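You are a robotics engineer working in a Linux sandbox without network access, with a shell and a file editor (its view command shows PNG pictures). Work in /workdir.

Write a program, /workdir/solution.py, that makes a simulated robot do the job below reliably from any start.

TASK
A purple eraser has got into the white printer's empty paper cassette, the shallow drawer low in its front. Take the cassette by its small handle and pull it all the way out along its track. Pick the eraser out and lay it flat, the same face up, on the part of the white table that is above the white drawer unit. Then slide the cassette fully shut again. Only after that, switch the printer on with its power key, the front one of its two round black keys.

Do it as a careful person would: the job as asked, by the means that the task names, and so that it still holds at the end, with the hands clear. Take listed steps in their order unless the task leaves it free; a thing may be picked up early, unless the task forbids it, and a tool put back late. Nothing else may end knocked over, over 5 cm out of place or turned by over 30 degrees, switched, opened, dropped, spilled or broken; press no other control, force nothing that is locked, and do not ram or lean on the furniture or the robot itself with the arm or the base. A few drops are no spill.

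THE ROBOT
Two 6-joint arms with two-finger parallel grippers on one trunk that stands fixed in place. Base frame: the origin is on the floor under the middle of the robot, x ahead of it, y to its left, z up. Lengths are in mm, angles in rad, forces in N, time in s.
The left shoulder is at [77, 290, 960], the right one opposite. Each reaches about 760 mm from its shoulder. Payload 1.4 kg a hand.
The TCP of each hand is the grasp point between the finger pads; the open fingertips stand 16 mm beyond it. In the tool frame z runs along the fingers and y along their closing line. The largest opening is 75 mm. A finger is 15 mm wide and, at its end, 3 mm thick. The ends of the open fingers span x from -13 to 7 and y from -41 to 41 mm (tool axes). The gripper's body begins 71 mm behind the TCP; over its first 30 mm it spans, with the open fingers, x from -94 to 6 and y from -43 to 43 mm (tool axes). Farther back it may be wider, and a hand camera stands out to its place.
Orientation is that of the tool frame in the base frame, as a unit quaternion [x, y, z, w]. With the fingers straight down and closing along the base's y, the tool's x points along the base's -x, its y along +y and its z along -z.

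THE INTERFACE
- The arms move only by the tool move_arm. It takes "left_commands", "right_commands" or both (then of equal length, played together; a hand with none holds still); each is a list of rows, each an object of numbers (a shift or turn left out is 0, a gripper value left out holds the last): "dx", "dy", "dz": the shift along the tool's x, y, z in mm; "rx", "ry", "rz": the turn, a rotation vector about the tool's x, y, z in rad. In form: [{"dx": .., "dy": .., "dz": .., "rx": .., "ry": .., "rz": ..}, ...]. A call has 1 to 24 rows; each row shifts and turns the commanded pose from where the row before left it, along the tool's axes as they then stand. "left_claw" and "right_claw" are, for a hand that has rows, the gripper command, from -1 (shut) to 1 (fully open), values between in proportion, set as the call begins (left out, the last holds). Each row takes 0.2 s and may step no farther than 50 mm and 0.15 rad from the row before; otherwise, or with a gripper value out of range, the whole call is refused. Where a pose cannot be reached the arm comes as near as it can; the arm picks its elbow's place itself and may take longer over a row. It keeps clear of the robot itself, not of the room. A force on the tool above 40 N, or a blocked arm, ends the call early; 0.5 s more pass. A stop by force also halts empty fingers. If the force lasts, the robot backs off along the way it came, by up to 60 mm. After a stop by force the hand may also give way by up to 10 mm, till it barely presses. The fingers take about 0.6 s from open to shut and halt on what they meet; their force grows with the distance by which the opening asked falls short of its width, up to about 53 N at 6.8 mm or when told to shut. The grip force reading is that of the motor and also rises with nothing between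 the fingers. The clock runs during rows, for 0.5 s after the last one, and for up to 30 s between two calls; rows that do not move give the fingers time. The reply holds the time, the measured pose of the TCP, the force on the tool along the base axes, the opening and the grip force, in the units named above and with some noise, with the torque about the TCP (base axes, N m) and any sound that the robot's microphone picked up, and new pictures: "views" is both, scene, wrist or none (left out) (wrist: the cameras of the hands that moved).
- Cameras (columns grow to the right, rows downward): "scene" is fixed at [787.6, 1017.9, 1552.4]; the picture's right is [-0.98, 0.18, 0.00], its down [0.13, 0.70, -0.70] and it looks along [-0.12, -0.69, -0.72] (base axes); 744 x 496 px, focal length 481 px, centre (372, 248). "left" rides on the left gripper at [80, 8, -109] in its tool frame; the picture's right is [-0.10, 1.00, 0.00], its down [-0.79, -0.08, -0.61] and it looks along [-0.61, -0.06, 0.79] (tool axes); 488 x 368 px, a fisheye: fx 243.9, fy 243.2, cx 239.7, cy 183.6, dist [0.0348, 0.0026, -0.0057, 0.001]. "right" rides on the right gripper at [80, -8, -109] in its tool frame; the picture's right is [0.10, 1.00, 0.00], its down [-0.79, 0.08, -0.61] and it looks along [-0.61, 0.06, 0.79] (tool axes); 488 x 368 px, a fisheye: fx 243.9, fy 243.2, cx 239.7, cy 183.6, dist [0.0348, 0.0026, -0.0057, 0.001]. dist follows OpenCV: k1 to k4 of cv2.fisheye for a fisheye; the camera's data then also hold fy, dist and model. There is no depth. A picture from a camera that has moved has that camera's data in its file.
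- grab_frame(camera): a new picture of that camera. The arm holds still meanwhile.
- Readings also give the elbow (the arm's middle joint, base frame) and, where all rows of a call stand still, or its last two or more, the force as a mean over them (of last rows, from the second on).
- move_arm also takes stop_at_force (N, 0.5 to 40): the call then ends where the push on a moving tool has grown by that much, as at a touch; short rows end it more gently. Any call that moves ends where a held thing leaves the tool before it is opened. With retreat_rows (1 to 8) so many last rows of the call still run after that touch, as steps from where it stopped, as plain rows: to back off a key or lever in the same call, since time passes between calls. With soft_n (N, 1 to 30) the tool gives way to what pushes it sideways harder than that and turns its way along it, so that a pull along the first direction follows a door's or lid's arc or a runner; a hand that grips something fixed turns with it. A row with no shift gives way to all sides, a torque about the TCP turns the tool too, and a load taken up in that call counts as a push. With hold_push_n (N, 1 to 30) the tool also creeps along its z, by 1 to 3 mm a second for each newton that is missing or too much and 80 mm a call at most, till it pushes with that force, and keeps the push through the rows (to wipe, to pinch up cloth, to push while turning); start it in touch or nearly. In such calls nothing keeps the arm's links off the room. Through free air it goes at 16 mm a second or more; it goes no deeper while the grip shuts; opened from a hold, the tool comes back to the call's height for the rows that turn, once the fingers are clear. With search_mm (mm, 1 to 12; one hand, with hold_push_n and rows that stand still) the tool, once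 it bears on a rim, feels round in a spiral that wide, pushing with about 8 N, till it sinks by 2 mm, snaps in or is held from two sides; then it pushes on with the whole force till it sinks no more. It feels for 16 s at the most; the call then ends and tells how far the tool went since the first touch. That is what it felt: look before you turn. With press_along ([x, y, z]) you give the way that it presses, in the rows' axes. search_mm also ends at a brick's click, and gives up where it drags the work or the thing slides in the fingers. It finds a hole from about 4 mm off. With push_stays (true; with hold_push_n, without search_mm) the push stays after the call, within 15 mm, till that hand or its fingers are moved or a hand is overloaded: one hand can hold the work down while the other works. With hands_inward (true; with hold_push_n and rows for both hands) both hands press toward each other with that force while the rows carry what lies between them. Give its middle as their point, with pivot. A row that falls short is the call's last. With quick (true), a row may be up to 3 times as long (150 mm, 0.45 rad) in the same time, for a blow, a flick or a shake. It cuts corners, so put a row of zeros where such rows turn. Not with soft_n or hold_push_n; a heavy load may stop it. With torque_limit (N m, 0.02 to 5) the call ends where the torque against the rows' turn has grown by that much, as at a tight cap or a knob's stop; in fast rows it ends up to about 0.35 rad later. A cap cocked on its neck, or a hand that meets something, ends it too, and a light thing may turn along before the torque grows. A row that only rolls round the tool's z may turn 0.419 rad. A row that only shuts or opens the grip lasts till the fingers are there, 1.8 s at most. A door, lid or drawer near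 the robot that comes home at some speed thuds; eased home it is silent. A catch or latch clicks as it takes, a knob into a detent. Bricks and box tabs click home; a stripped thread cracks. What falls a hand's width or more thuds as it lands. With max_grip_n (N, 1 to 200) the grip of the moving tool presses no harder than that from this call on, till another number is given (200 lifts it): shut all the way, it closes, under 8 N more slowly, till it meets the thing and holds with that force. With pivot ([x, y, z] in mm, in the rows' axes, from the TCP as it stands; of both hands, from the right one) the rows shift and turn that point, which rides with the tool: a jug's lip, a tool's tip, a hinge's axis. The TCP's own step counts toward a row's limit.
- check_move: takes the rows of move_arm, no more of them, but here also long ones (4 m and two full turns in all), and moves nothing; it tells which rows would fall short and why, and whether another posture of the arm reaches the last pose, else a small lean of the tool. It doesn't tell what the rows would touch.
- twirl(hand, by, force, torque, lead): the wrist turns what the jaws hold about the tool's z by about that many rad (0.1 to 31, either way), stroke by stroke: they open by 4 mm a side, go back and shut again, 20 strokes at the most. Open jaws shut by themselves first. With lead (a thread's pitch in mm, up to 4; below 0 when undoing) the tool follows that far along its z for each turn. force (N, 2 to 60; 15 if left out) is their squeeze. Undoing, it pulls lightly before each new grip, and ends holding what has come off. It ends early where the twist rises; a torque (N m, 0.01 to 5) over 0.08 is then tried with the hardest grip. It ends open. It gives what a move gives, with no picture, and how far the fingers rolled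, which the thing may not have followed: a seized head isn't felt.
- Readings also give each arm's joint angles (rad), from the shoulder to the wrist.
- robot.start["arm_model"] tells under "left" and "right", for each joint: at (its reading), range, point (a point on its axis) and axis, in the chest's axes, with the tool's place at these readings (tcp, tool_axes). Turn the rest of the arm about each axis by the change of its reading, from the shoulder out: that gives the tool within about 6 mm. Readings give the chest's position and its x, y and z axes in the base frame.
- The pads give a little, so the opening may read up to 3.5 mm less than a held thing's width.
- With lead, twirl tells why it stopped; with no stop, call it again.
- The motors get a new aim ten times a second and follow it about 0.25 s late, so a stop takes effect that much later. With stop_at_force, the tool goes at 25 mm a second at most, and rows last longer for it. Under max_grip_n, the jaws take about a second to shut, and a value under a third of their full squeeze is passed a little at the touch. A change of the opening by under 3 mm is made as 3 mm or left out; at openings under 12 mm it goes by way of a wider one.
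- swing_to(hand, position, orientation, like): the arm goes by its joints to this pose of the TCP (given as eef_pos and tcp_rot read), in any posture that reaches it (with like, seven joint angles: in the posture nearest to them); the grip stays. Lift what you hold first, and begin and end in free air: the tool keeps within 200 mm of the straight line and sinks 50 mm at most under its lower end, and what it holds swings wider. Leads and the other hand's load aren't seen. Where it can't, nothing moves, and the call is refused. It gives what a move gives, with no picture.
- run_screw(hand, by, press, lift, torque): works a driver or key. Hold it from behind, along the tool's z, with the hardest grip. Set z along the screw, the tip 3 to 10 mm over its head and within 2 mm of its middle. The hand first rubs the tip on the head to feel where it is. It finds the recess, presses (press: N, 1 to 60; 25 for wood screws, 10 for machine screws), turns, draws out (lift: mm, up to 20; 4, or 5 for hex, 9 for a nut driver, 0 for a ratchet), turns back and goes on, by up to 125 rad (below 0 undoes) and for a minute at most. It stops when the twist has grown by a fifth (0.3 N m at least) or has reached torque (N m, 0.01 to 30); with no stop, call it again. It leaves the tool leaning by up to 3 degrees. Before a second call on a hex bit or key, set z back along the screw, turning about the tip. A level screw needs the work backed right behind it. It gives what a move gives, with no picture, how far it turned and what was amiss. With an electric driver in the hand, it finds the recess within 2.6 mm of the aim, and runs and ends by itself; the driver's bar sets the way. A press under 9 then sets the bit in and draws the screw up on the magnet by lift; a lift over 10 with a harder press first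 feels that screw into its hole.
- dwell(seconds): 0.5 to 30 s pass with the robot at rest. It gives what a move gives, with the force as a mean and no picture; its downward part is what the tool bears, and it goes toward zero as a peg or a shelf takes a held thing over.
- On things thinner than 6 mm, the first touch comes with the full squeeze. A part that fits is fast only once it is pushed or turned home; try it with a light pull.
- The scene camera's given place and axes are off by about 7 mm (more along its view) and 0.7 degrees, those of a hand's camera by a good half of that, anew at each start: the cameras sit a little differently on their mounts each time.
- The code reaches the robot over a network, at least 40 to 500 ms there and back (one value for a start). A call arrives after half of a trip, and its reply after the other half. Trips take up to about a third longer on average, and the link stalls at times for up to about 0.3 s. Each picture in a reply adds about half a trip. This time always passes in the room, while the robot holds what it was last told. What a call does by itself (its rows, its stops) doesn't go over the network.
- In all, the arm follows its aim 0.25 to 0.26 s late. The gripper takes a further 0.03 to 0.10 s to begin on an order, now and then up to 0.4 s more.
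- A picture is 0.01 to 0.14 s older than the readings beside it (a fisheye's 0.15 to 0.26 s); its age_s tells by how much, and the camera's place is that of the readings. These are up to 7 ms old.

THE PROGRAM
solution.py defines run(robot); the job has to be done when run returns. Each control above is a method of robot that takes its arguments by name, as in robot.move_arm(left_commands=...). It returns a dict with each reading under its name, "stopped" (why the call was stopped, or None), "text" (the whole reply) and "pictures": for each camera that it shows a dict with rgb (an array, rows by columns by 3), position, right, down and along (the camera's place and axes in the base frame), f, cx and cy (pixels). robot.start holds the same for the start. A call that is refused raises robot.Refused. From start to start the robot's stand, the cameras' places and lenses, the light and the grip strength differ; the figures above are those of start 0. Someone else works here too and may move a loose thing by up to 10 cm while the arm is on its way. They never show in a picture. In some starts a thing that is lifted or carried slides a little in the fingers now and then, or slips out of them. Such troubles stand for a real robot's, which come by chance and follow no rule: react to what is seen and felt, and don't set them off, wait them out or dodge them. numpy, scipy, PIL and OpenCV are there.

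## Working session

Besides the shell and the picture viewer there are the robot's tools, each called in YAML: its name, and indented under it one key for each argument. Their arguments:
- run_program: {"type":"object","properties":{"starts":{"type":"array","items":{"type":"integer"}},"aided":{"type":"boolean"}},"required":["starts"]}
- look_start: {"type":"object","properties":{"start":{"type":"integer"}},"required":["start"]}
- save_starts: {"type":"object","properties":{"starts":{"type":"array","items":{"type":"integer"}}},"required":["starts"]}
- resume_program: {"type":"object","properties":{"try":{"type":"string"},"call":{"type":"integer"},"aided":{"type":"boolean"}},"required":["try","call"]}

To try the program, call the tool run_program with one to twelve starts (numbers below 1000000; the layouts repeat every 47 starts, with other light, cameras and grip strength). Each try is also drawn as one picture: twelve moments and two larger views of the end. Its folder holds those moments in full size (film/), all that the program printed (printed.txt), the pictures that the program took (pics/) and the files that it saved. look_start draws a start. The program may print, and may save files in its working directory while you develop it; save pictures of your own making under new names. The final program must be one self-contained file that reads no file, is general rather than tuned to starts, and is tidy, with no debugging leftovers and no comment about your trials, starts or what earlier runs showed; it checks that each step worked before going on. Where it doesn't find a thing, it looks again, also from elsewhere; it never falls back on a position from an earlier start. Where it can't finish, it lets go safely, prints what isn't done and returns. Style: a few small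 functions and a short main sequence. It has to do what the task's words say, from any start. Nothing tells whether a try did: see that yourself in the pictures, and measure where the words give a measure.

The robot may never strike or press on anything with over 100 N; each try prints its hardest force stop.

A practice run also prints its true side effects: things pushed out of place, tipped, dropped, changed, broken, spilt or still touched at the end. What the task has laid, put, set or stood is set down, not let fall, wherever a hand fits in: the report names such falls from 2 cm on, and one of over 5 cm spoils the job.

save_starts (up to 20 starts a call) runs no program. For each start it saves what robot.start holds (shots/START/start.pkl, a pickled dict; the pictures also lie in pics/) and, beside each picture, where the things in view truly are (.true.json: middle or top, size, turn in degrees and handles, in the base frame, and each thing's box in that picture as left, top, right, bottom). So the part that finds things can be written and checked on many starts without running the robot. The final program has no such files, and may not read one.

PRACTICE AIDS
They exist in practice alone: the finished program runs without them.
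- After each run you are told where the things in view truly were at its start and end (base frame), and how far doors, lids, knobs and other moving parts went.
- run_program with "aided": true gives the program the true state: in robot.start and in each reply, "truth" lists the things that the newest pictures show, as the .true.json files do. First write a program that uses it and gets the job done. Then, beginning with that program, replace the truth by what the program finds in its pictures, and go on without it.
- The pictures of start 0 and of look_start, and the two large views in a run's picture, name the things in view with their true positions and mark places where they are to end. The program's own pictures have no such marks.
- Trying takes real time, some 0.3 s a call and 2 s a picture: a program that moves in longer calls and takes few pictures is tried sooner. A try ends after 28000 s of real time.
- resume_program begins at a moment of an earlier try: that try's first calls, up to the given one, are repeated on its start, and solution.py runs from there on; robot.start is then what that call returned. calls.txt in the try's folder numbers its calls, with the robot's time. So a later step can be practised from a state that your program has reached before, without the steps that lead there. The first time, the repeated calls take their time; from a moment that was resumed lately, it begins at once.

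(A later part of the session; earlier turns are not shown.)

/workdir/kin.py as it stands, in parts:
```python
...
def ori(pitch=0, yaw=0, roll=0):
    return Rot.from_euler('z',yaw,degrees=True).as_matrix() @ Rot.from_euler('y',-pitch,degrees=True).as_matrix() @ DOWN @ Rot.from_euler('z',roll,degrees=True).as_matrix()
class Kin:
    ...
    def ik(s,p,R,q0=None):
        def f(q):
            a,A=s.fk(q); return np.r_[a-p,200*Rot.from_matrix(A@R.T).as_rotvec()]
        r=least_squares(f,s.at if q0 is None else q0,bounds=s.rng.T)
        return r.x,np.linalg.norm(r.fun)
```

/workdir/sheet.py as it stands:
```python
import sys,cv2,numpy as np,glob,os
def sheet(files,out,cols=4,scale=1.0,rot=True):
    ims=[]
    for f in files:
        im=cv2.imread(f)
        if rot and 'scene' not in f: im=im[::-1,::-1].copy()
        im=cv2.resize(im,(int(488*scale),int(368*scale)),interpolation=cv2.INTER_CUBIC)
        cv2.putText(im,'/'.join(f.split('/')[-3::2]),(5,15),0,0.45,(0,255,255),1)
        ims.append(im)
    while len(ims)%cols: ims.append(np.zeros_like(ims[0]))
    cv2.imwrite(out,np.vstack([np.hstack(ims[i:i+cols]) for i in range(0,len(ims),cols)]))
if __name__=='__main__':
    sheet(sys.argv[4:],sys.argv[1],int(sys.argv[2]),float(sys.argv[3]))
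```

run_program:
  starts: [0,3]
  aided: true

```text
start 0: the program ran to its end; ended at 36 s after 33 calls; force stops 0; side effects: none; picture: runs/006_start0/film.png
truly, at the start (base frame, mm): printer paper cassette middle [750.0, -83.0, 770.0], slid to 0.0 (shut 0.0, open 125.0); white table top [750.0, 430.0, 757.0], turned -90.0 degrees; printer power key middle [724.0, 25.0, 817.0], slid to -0.0 (shut 0.0, open 2.0); hole punch lever middle [710.0, 212.0, 815.0], turned to -0.0 degrees (shut 0.0, open 16.0)
truly, at the end (base frame, mm): printer paper cassette middle [625.0, -83.0, 770.0], slid to 125.0 (shut 0.0, open 125.0); eraser middle [606.0, -83.0, 775.0], turned -90.0 degrees; white table top [750.0, 430.0, 757.0], turned -90.0 degrees; printer power key middle [724.0, 25.0, 817.0], slid to -0.0 (shut 0.0, open 2.0); printer print key middle [764.0, 25.0, 831.0], slid to -0.0 (shut 0.0, open 2.0); printer lid middle [784.0, -220.0, 842.0], turned to -0.0 degrees (shut 0.0, open 85.0); transfer printer middle [795.0, -194.0, 813.0], turned -90.0 degrees; hole punch lever middle [710.0, 212.0, 815.0], turned to -0.0 degrees (shut 0.0, open 16.0); hole punch middle [720.0, 210.0, 776.0], turned -100.0 degrees; hamper lid middle [806.0, -338.0, 682.0], turned -90.0 degrees; transfer printer cord middle [919.0, 166.0, 790.0]; roll end cap middle [582.0, -502.0, 908.0], turned -90.0 degrees
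truly, parts that move: printer paper cassette slides from 0 (shut) to 125 (open) mm: 0 at the start, 0 to 125 on the way, 125 at the end; printer power key slides from 0 (shut) to 2 (open) mm: -0 at the start, -0 to -0 on the way, -0 at the end; hole punch lever turns from 0 (shut) to 16 (open) degrees: -0 at the start, -0 to -0 on the way, -0 at the end; printer print key slides from 0 (shut) to 2 (open) mm: -0 at the start, -0 to -0 on the way, -0 at the end; printer lid turns from 0 (shut) to 85 (open) degrees: -0 at the start, -0 to -0 on the way, -0 at the end; swatch book cover turns from 0 (shut) to 180 (open) degrees: -0 at the start, -0 to -0 on the way, -0 at the end
err [-2.4 -1.7  1.1] [-0.2  0.4  0.2] None [-7.7, -2.7, 1.8] [0.417, 0.557, 0.0, 1.812, 0.04, 1.859, 1.873] 75.1 0.1
right cmd [634.2 -83.  807.8] err [-2.3  0.1  4.1] [ 0.  -0.  -0.1] None [-7.3, -2.3, 1.9] [0.365, 0.899, 0.0, 1.506, -0.016, 1.827, 1.836] 21.8 0.0
right cmd [648.3 -83.  793.7] err [-0.3  1.3  5.9] [ 0.2 -0.6 -0.1] None [-5.8, -2.2, 1.8] [0.356, 0.976, 0.0, 1.417, -0.016, 1.822, 1.829] 21.8 0.1
right cmd [660.7 -84.3 775.7] err [0.4 1.4 8. ] [ 0.1 -0.7 -0.1] None [-5.7, -2.4, 2.8] [0.344, 1.052, 0.0, 1.335, -0.014, 1.813, 1.82] 21.8 0.1
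right cmd [660.7 -84.3 775.7] err [ 2.4  2.1 10.3] [ 0.3 -1.3 -0.2] None [-4.7, -1.7, 3.1] [0.346, 1.054, 0.0, 1.333, -0.024, 1.817, 1.82] 5.5 53.4
right cmd [633.7 -84.3 775.7] err [11.2  3.5 10.7] [ 1.  -2.8 -0. ] None [11.4, 2.9, 0.4] [0.36, 0.991, 0.0, 1.482, -0.136, 1.824, 1.829] 5.5 53.3
[17.9]
right cmd [606.7 -84.3 775.7] err [11.3  3.8 10.5] [ 0.9 -2.7 -0.1] None [7.6, 2.6, -1.1] [0.38, 0.92, 0.0, 1.637, -0.215, 1.838, 1.843] 5.5 52.8
[44.1]
right cmd [579.7 -84.3 775.7] err [11.2  4.3 10.3] [ 0.9 -2.6  0. ] None [5.2, 1.8, 0.0] [0.403, 0.853, 0.0, 1.778, -0.283, 1.854, 1.861] 5.5 52.7
[71.2]
right cmd [552.7 -84.3 775.7] err [11.1  4.3 10.2] [ 1.  -2.5  0.1] None [8.2, 2.6, 0.4] [0.428, 0.791, 0.0, 1.911, -0.347, 1.871, 1.88] 5.5 53.4
[98.2]
right cmd [525.7 -84.3 775.7] err [10.9  4.2  9.9] [ 1.  -2.5  0.1] None [7.0, 2.5, -0.1] [0.456, 0.735, 0.0, 2.033, -0.407, 1.89, 1.902] 5.5 53.6
[125.0]
right cmd [525.7 -84.3 775.7] err [10.5  3.5  9.1] [ 0.9 -2.5  0. ] None [0.0, -0.6, -1.0] [0.456, 0.735, 0.0, 2.035, -0.408, 1.89, 1.899] 24.4 0.1
right cmd [490.3 -84.3 811.1] err [ 0.8  1.4 -2. ] [0.4 0.1 0.4] None [4.4, 2.4, -2.7] [0.501, 0.553, 0.0, 2.19, -0.323, 1.908, 1.939] 24.4 0.1
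right cmd [566. -83. 876.] err [-0.8 -0.5  5.7] [ 0.4 -0.7 -0.4] None [-4.1, -1.9, 1.1] [0.421, 0.55, 0.0, 1.817, 0.021, 1.868, 1.883] 75.1 0.2
right cmd [586. -83. 876.] err [-0.7  0.6  4.3] [ 0.1 -0.7 -0.1] None [-9.1, -3.6, -0.9] [0.372, 0.799, 0.0, 1.19, 0.648, 1.758, 1.372] 75.1 0.2
right cmd [566. -83. 876.] err [0.2 0.3 4.1] [ 0.7 -0.3 -0.3] None [-8.6, -4.7, -0.8] [0.426, 0.986, 0.0, 0.78, 0.967, 1.74, 0.4] 75.1 0.1
right cmd [596. -83. 826.] err [-1.5  3.7  7.1] [ 0.8 -0.3  0.1] None [-10.5, -4.6, -0.6] [0.421, 1.056, 0.0, 0.859, 0.735, 1.766, 0.374] 75.1 0.0
[{'name': 'eraser', 'centre': [606.0, -83.0, 775.0], 'size': [62.0, 22.0, 12.0], 'yaw': -90.0, 'tilt': 0, 'foot_top_z': [769.0, 781.0]}] H [666. -83. 776.]

start 3: the program ran to its end; ended at 29 s after 33 calls; force stops 0; side effects: none; picture: runs/006_start3/film.png
truly, at the start (base frame, mm): printer paper cassette middle [750.0, -133.0, 770.0], slid to 0.0 (shut 0.0, open 125.0); white table top [750.0, 380.0, 757.0], turned -90.0 degrees; printer power key middle [724.0, -25.0, 817.0], slid to -0.0 (shut 0.0, open 2.0); hole punch lever middle [710.0, 162.0, 815.0], turned to -0.0 degrees (shut 0.0, open 16.0)
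truly, at the end (base frame, mm): printer paper cassette middle [625.0, -133.0, 770.0], slid to 125.0 (shut 0.0, open 125.0); eraser middle [607.0, -133.0, 775.0], turned -90.0 degrees; white table top [750.0, 380.0, 757.0], turned -90.0 degrees; printer power key middle [724.0, -25.0, 817.0], slid to -0.0 (shut 0.0, open 2.0); printer print key middle [764.0, -25.0, 831.0], slid to -0.0 (shut 0.0, open 2.0); printer lid middle [784.0, -270.0, 842.0], turned to -0.0 degrees (shut 0.0, open 85.0); transfer printer middle [795.0, -244.0, 813.0], turned -90.0 degrees; hole punch lever middle [710.0, 162.0, 815.0], turned to -0.0 degrees (shut 0.0, open 16.0); hole punch middle [720.0, 160.0, 776.0], turned -100.0 degrees; transfer printer cord middle [919.0, 116.0, 790.0]
truly, parts that move: printer paper cassette slides from 0 (shut) to 125 (open) mm: 0 at the start, 0 to 125 on the way, 125 at the end; printer power key slides from 0 (shut) to 2 (open) mm: -0 at the start, -0 to -0 on the way, -0 at the end; hole punch lever turns from 0 (shut) to 16 (open) degrees: -0 at the start, -0 to -0 on the way, -0 at the end; printer print key slides from 0 (shut) to 2 (open) mm: -0 at the start, -0 to -0 on the way, -0 at the end; printer lid turns from 0 (shut) to 85 (open) degrees: -0 at the start, -0 to -0 on the way, -0 at the end; swatch book cover turns from 0 (shut) to 180 (open) degrees: -0 at the start, -0 to -0 on the way, -0 at the end
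6.2, -2.2, 1.2] [0.3, 0.497, 0.0, 1.92, -0.03, 1.775, 1.78] 75.0 0.1
right cmd [ 634.2 -133.   807.8] err [-4.6  0.7  3.1] [-0.3  0.  -0. ] None [-8.0, -1.7, 2.8] [0.269, 0.843, 0.0, 1.621, -0.091, 1.763, 1.761] 22.1 0.1
right cmd [ 648.3 -133.   793.7] err [-1.9  2.   5.1] [-0.1 -0.5 -0. ] None [-9.0, -2.9, 1.6] [0.262, 0.923, 0.0, 1.531, -0.087, 1.758, 1.756] 22.1 0.1
right cmd [ 662.3 -135.   776.5] err [0.6 2.1 5.4] [ 0.1 -0.6 -0.1] None [-5.4, -0.6, 2.3] [0.25, 1.011, 0.0, 1.433, -0.084, 1.751, 1.751] 22.1 0.1
right cmd [ 662.3 -135.   776.5] err [1.9 1.9 7.2] [ 0.8 -1.  -0.5] None [-1.5, 0.6, 0.8] [0.248, 1.011, 0.0, 1.435, -0.093, 1.745, 1.761] 5.5 49.9
right cmd [ 635.3 -135.   776.5] err [9.8 3.8 7.4] [ 1.5 -2.4 -0.4] None [7.1, 2.3, 0.1] [0.258, 0.953, 0.0, 1.581, -0.208, 1.747, 1.77] 5.5 50.1
[18.6]
right cmd [ 608.3 -135.   776.5] err [9.7 3.7 7.3] [ 1.6 -2.4 -0.1] None [7.1, 1.5, -0.4] [0.272, 0.881, 0.0, 1.735, -0.288, 1.754, 1.78] 5.5 50.1
[45.7]
right cmd [ 581.3 -135.   776.5] err [9.1 3.9 7. ] [ 1.7 -2.3 -0.2] None [5.3, 1.7, 0.0] [0.29, 0.815, 0.0, 1.878, -0.358, 1.763, 1.792] 5.5 50.2
[73.3]
right cmd [ 554.3 -135.   776.5] err [9.3 3.8 6.6] [ 1.7 -2.3 -0.2] None [6.7, 2.3, 0.1] [0.309, 0.757, 0.0, 2.009, -0.428, 1.775, 1.806] 5.5 50.0
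[100.7]
right cmd [ 527.3 -135.   776.5] err [10.6  4.5  6.7] [ 1.8 -2.4 -0.1] None [10.6, 2.3, 0.2] [0.33, 0.705, 0.0, 2.129, -0.497, 1.791, 1.82] 5.5 50.1
[125.0]
right cmd [ 527.3 -135.   776.5] err [10.4  3.9  6. ] [ 2.  -2.4 -0.1] None [1.5, 0.1, -0.7] [0.328, 0.707, 0.0, 2.129, -0.499, 1.789, 1.824] 24.4 0.1
right cmd [ 491.9 -135.   811.9] err [ 0.1 -1.2 -3.9] [ 2.1 -2.5  0.2] None [4.8, -0.1, -4.2] [0.358, 0.522, 0.0, 2.34, -0.524, 1.805, 1.841] 24.5 0.0
right cmd [ 566. -133.  876.] err [-10.3  -2.8  -5.9] [ 1.4 -1.8 -0.5] None [-3.7, 0.1, -1.3] [0.305, 0.487, 0.0, 2.005, -0.145, 1.782, 1.806] 74.7 0.0
right cmd [ 586. -133.  876.] err [-7.2 -1.2  5.3] [ 1.9 -2.9 -0.3] None [-9.8, -2.8, -1.1] [0.269, 0.665, 0.0, 1.443, 0.471, 1.689, 1.295] 74.7 0.0
right cmd [ 566. -133.  876.] err [-4.6 -4.1  4.3] [ 2.3 -2.8 -0.3] None [-7.3, -2.6, -1.7] [0.326, 0.777, 0.0, 1.171, 0.723, 1.689, 0.312] 74.7 0.1
right cmd [ 596. -133.  826.] err [-2.   0.7 10.4] [ 2.5 -2.9  0.1] None [-0.9, -1.1, 2.1] [0.323, 0.88, 0.0, 1.196, 0.504, 1.709, 0.293] 74.7 0.0
[{'name': 'eraser', 'centre': [607.0, -133.0, 775.0], 'size': [62.0, 22.0, 12.0], 'yaw': -90.0, 'tilt': 0, 'foot_top_z': [769.0, 781.0]}] H [ 666. -133.  776.]
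```

```bash
cd /workdir; ls runs/006_start0/pics/*.png | xargs -n1 basename | tr '\n' ' '; f=($(ls runs/006_start0/pics/*right.png | grep -v 000_)); g=($(ls runs/006_start3/pics/*right.png | grep -v 000_));  python3 sheet.py pics/a.png 4 1 ${f[2]} ${f[3]} ${f[4]} ${f[9]} ${f[11]} ${f[12]} ${f[13]} ${f[14]} ${f[16]} ${g[4]} ${g[12]} ${g[16]}
```

```text
000_left.png 000_right.png 000_scene.png 004_right.png 006_right.png 008_right.png 011_right.png 013_right.png 015_right.png 018_right.png 020_right.png 022_right.png 025_right.png 027_right.png 029_right.png 032_right.png 034_right.png 037_right.png 038_right.png 038_scene.png 039_right.png 
```

View /workdir/pics/a.png

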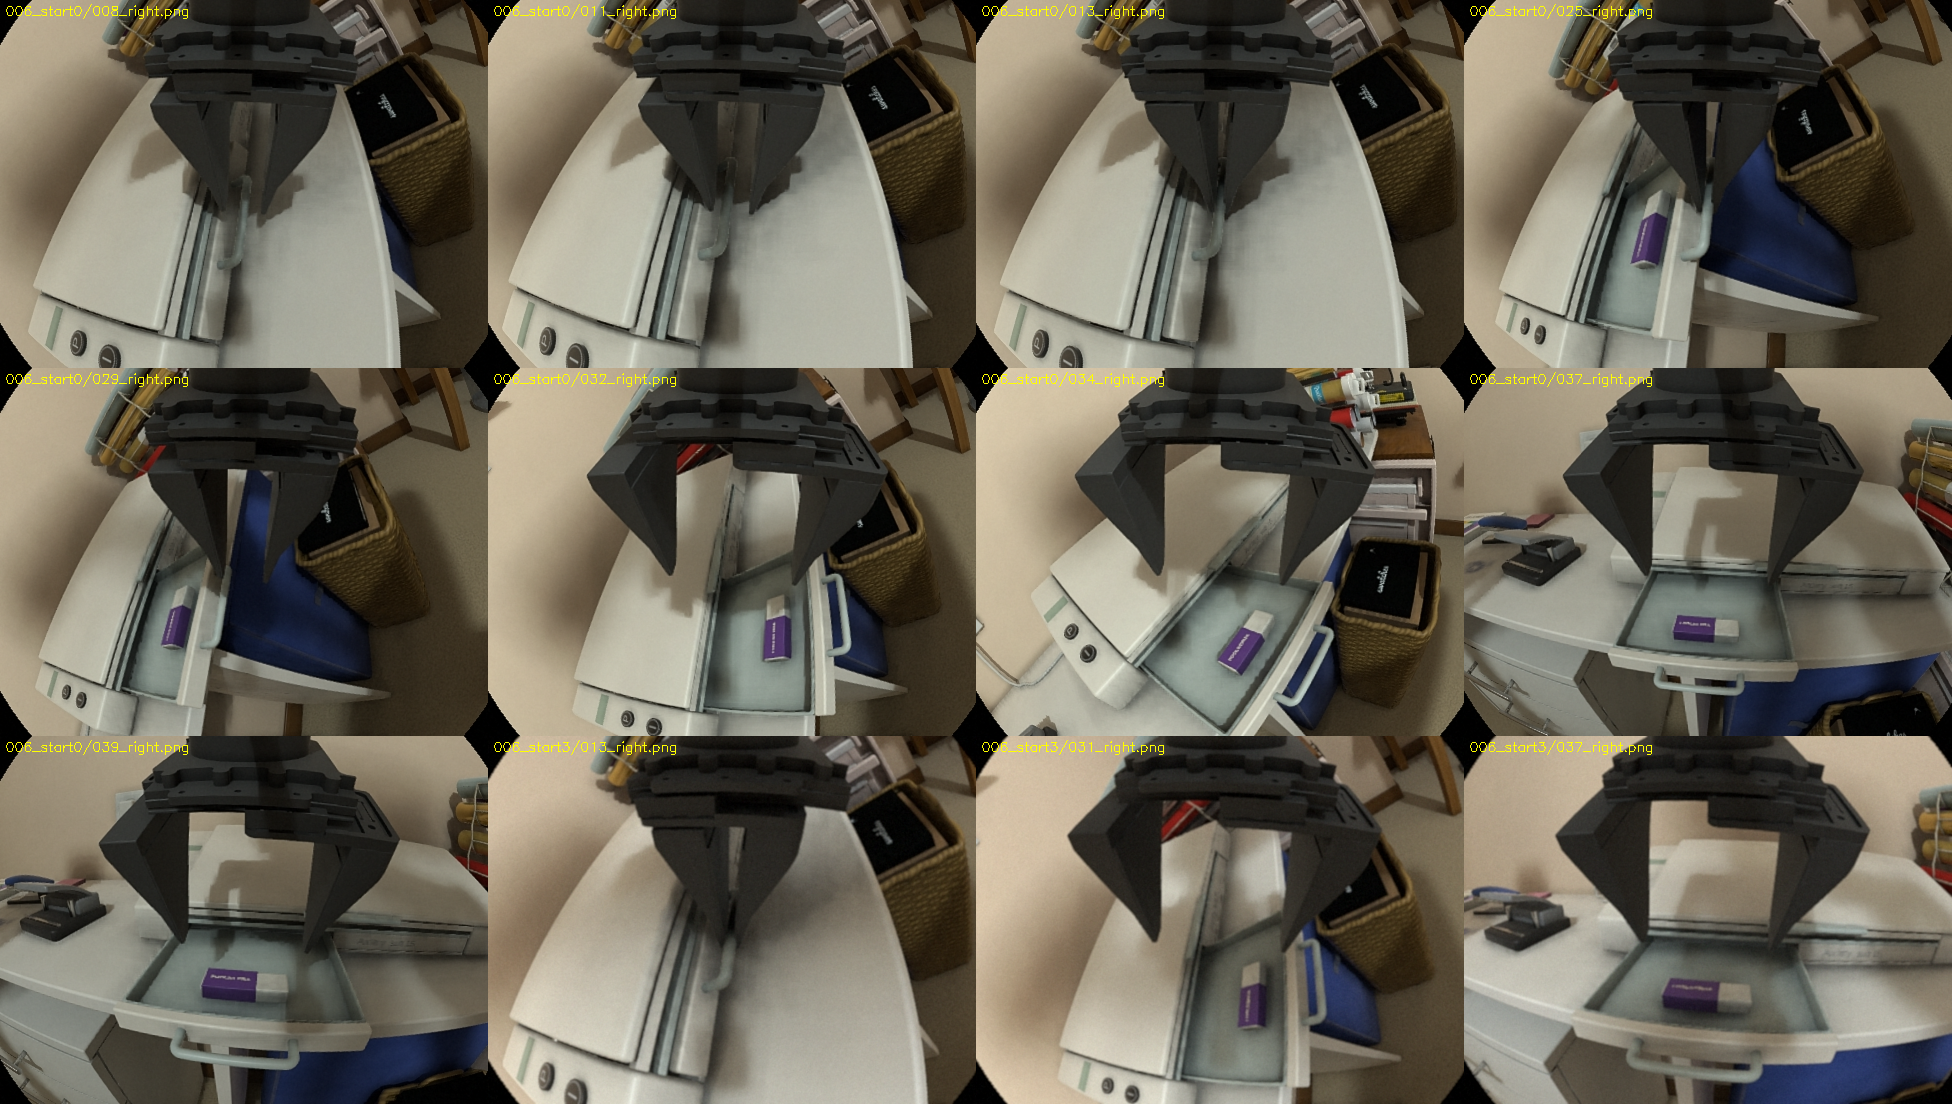

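View /workdir/runs/006_start0/film.png

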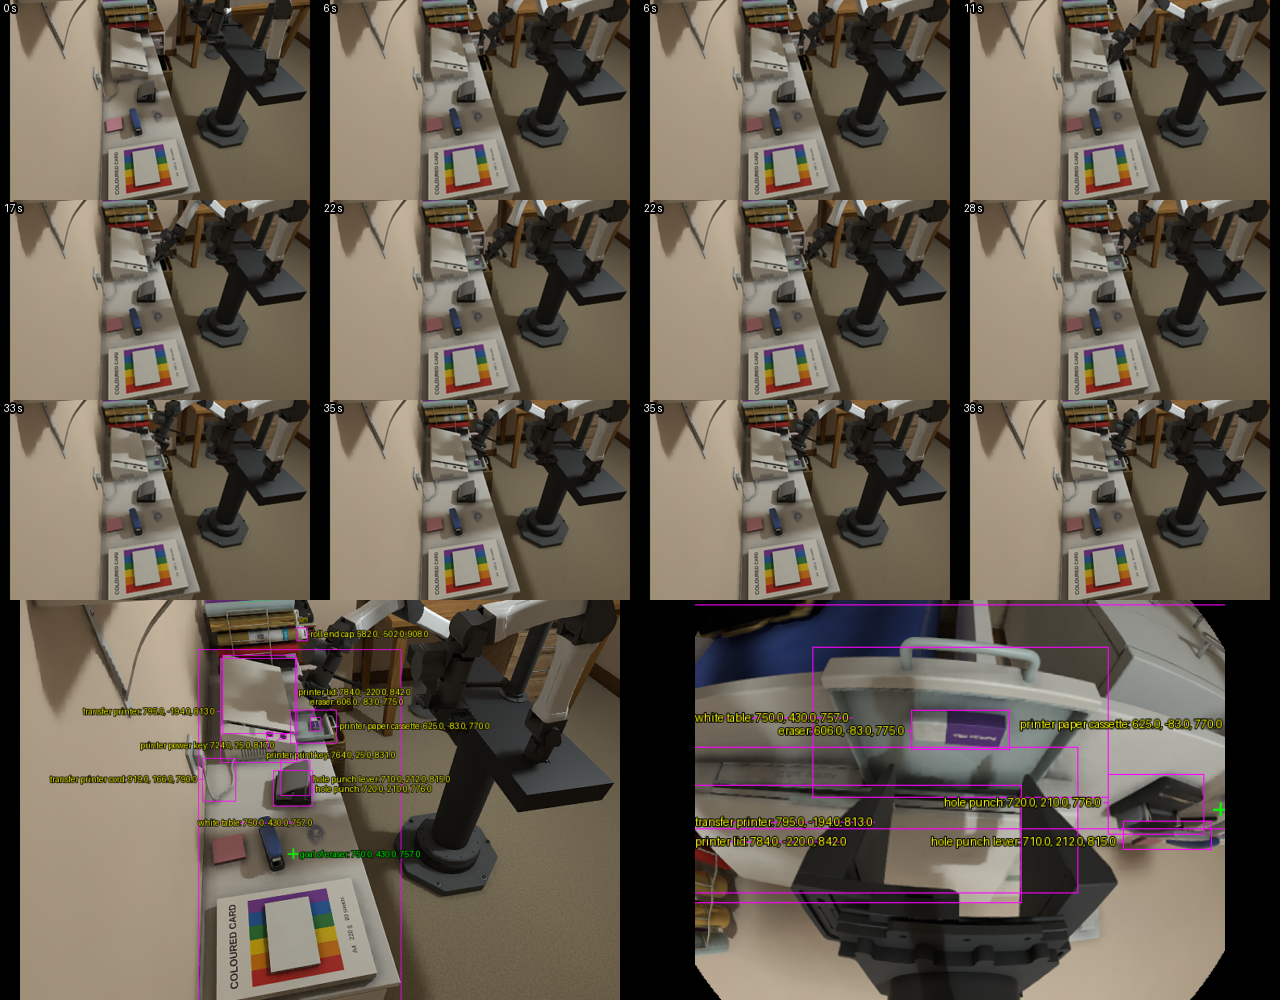

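```bash
cd /workdir; python3 - <<'E'
from kin import *
np.set_printoptions(precision=2,suppress=True,linewidth=150)
st=pickle.load(open('/workdir/shots/1/start.pkl','rb'))
K={s:Kin(st,s) for s in ['left','right']}
K['left'].rng[2,0]=0.45
for p in ([606,-133,778],[606,-83,778],[556,-133,778],[506,-133,778]):
    print(p)
    for yaw in [0,-15,-30,-45,-55,-65,-75,-90]:
        out=[]
        for pitch in [20,25,30,35,40,45,50,55,60,65,70]:
            q,e=K['left'].ik(np.array(p,float),ori(pitch,yaw),np.array([0.6,1.2,1,0.2,1.57,0]))
            out.append('%5.0f'%-e if e>0.5 else '%5.2f'%q[2])
        print('  %4d'%yaw,' '.join(out))
E
```

```text
[606, -133, 778]
     0   -86   -76   -66   -56   -46   -37   -28   -19   -11    -4  0.56
   -15   -83   -71   -59   -47   -36   -25   -14    -4  0.65  0.83  0.94
   -30   -81   -68   -56   -43   -31   -19    -7  0.62  0.84  0.98  1.08
   -45   -81   -68   -55   -43   -30   -18    -6  0.63  0.85  0.99  1.09
   -55   -82   -69   -57   -45   -33   -21   -10  0.50  0.77  0.92  1.02
   -65   -83   -72   -60   -49   -38   -27   -17    -6  0.57  0.77  0.89
   -75   -86   -75   -65   -55   -45   -35   -26   -17    -9    -1  0.64
   -90   -90   -82   -74   -66   -58   -51   -44   -37   -31   -25   -20
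[606, -83, 778]
     0   -66   -55   -44   -34   -23   -13    -4  0.65  0.84  0.97  1.06
   -15   -63   -50   -38   -26   -14    -2  0.74  0.94  1.08  1.18  1.26
   -30   -61   -48   -35   -22   -10  0.58  0.86  1.04  1.17  1.26  1.34
   -45   -62   -49   -36   -23   -10  0.54  0.84  1.02  1.15  1.25  1.32
   -55   -63   -50   -38   -26   -14    -2  0.74  0.94  1.08  1.18  1.26
   -65   -64   -53   -42   -31   -20    -9  0.51  0.78  0.94  1.06  1.14
   -75   -67   -57   -47   -37   -28   -18    -9    -1  0.70  0.85  0.96
   -90   -72   -64   -57   -50   -43   -36   -29   -23   -17   -12    -6
[556, -133, 778]
     0   -62   -52   -42   -32   -23   -14    -5  0.59  0.79  0.92  1.02
   -15   -58   -46   -35   -23   -12  0.45  0.77  0.96  1.09  1.19  1.26
   -30   -56   -43   -30   -18    -5  0.70  0.94  1.10  1.22  1.31  1.38
   -45   -56   -43   -29   -16    -4  0.74  0.96  1.12  1.24  1.33  1.40
   -55   -56   -44   -31   -18    -6  0.68  0.92  1.08  1.20  1.29  1.36
   -65   -58   -46   -34   -22   -10  0.51  0.81  0.99  1.12  1.21  1.28
   -75   -60   -49   -38   -27   -17    -7  0.58  0.82  0.97  1.08  1.16
   -90   -64   -55   -47   -39   -31   -23   -15    -8    -1  0.65  0.79
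[506, -133, 778]
     0   -39   -30   -20   -11    -2  0.68  0.87  1.01  1.12  1.20  1.27
   -15   -35   -24   -12    -1  0.78  0.99  1.14  1.26  1.35  1.43  1.49
   -30   -33   -20    -7  0.67  0.93  1.12  1.26  1.38  1.47  1.55  1.60
   -45   -32   -19    -5  0.72  0.98  1.16  1.30  1.41  1.51  1.58  1.64
   -55   -33   -19    -6  0.69  0.95  1.13  1.28  1.39  1.49  1.56  1.62
   -65   -34   -21    -9  0.60  0.88  1.07  1.22  1.34  1.43  1.51  1.56
   -75   -36   -24   -13    -2  0.76  0.96  1.11  1.24  1.33  1.41  1.47
   -90   -40   -30   -21   -13    -4  0.62  0.82  0.97  1.08  1.17  1.24
```

```bash
cd /workdir; cat > geo.py <<'E'
import numpy as np, cv2, pickle, json
from scipy.spatial.transform import Rotation as Rot
def camR(p): return np.array([p['right'],p['down'],p['along']]).T
def proj_cam(p,Xc):
    Xc=np.atleast_2d(Xc)
    if 'dist' in p:
        r=np.hypot(Xc[:,0],Xc[:,1]);t=np.arctan2(r,Xc[:,2]);k=p['dist']
        td=t*(1+k[0]*t**2+k[1]*t**4+k[2]*t**6+k[3]*t**8);s=td/np.maximum(r,1e-9)
        return np.c_[p['cx']+p['f']*Xc[:,0]*s,p['cy']+p['fy']*Xc[:,1]*s]
    return np.c_[p['cx']+p['f']*Xc[:,0]/Xc[:,2],p['cy']+p['f']*Xc[:,1]/Xc[:,2]]
def proj(p,X): return proj_cam(p,(np.atleast_2d(X)-p['position'])@camR(p))
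def ray_cam(p,uv):
    uv=np.atleast_2d(uv).astype(float)
    a=(uv[:,0]-p['cx'])/p['f'];b=(uv[:,1]-p['cy'])/p.get('fy',p['f'])
    if 'dist' in p:
        td=np.hypot(a,b);t=td.copy();k=p['dist']
        for _ in range(10): t=td/(1+k[0]*t**2+k[1]*t**4+k[2]*t**6+k[3]*t**8)
        s=np.sin(t)/np.maximum(td,1e-9);return np.c_[a*s,b*s,np.cos(t)]
    d=np.c_[a,b,np.ones(len(a))];return d/np.linalg.norm(d,axis=1)[:,None]
E
python3 - <<'E'
from geo import *
ims=[]
for s,side in [(13,'left'),(18,'left'),(7,'right'),(26,'left'),(4,'left'),(27,'right')]:
    d=pickle.load(open(f'shots/{s}/start.pkl','rb'));p=d['pictures']['scene']
    P=np.array(d[side+'_eef_pos']);R=Rot.from_quat(d[side+'_tcp_rot']).as_matrix()
    c=proj(p,P+R@[0,0,-90])[0]; w=200 if s!=7 else 400; k=600/w
    im=cv2.getRectSubPix(p['rgb'][...,::-1].copy(),(w,w),tuple(c))
    im=(255*(im/255.)**0.6).astype(np.uint8)
    im=cv2.resize(im,None,fx=k,fy=k,interpolation=cv2.INTER_CUBIC)
    for X,col in [([0,0,0],(0,0,255)),([80,8,-109],(0,255,0)),([6,43,-71],(255,0,0)),([6,-43,-71],(255,0,0)),([-94,43,-71],(255,0,0)),([-94,-43,-71],(255,0,0)),([0,41,16],(0,255,255)),([0,-41,16],(0,255,255))]:
        u=(proj(p,P+R@X)[0]-c)*k+300
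        cv2.circle(im,tuple(int(v) for v in u),3,col,-1)
    ims.append(im)
cv2.imwrite('pics/a.png',np.vstack([np.hstack(ims[:3]),np.hstack(ims[3:])]))
E
```

```text
(no output)
```

View /workdir/pics/a.png

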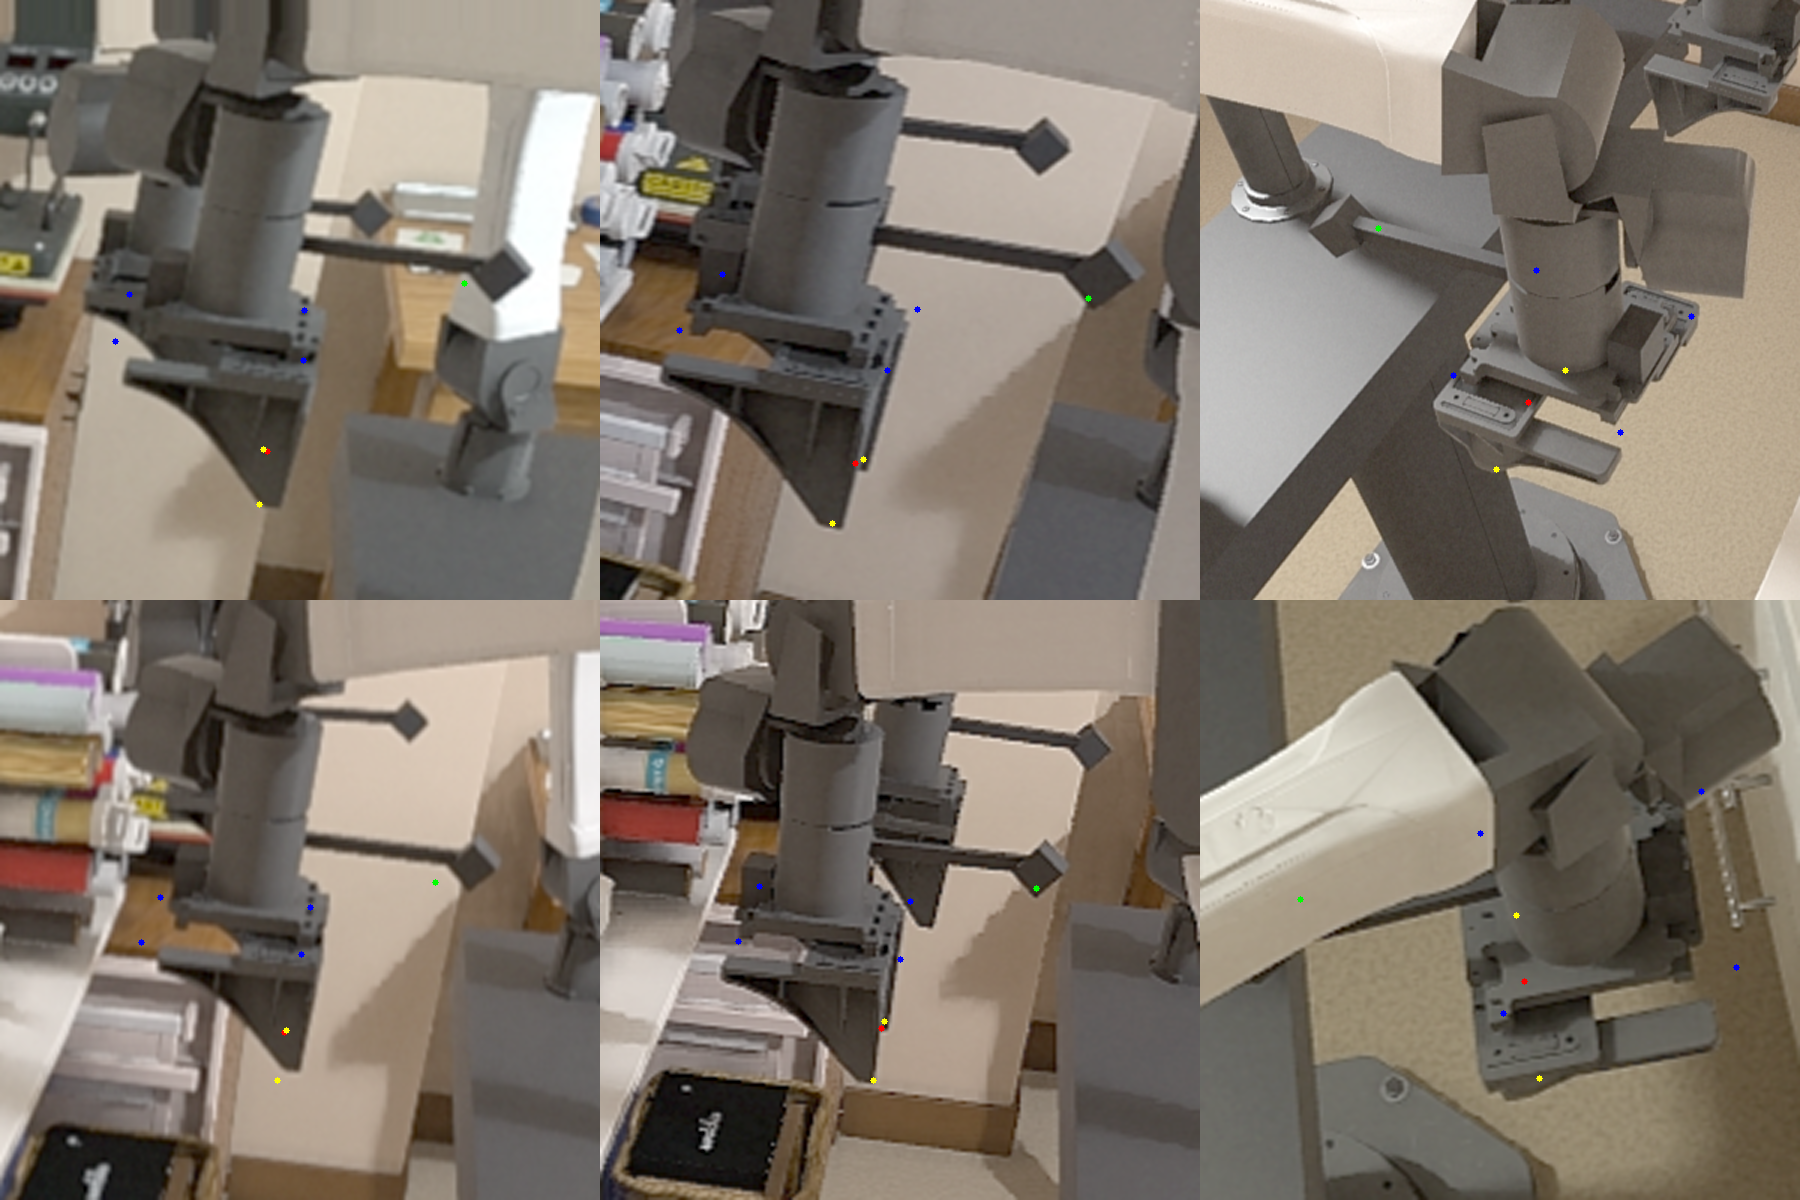

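```bash
cd /workdir; python3 - <<'E'
from geo import *
log=pickle.load(open('runs/006_start0/log.pkl','rb'))
print(len(log))
print(log[0][2]['pictures']['right'].keys(), log[0][2]['truth'][:5])
ims=[cv2.resize(log[i][2]['pictures']['right']['rgb'][::-1,::-1,::-1][120:,:440],None,fx=4,fy=4,interpolation=cv2.INTER_CUBIC) for i in (1,12)]
cv2.imwrite('pics/a.png',np.vstack(ims))
E
```

```text
16
dict_keys(['position', 'right', 'down', 'along', 'f', 'cx', 'cy', 'fy', 'dist', 'model', 'age_s', 'rgb']) [{'name': 'printer paper cassette', 'centre': [750.0, -83.0, 770.0], 'handles': [[666.0, -83.0, 776.0]], 'moves': 'slides', 'axis': [-1.0, 0.0, 0.0], 'now': 0.0, 'shut_open': [0.0, 125.0]}, {'name': 'white table', 'top': [750.0, 430.0, 757.0], 'size': [600.0, 280.0], 'yaw': -90.0}, {'name': 'printer power key', 'centre': [724.0, 25.0, 817.0], 'handles': [[724.0, 25.0, 819.0]], 'moves': 'slides', 'axis': [0.33, 0.0, -0.94], 'now': -0.0, 'shut_open': [0.0, 2.0]}, {'name': 'printer print key', 'centre': [764.0, 25.0, 831.0], 'handles': [[764.0, 25.0, 833.0]], 'moves': 'slides', 'axis': [0.33, 0.0, -0.94], 'now': -0.0, 'shut_open': [0.0, 2.0]}, {'name': 'printer lid', 'centre': [784.0, -220.0, 842.0], 'handles': [[676.0, -180.0, 805.0]], 'moves': 'turns', 'axis': [0.0, 1.0, 0.0], 'pivot': [890.0, -200.0, 877.0], 'now': -0.0, 'shut_open': [0.0, 85.0]}]
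```

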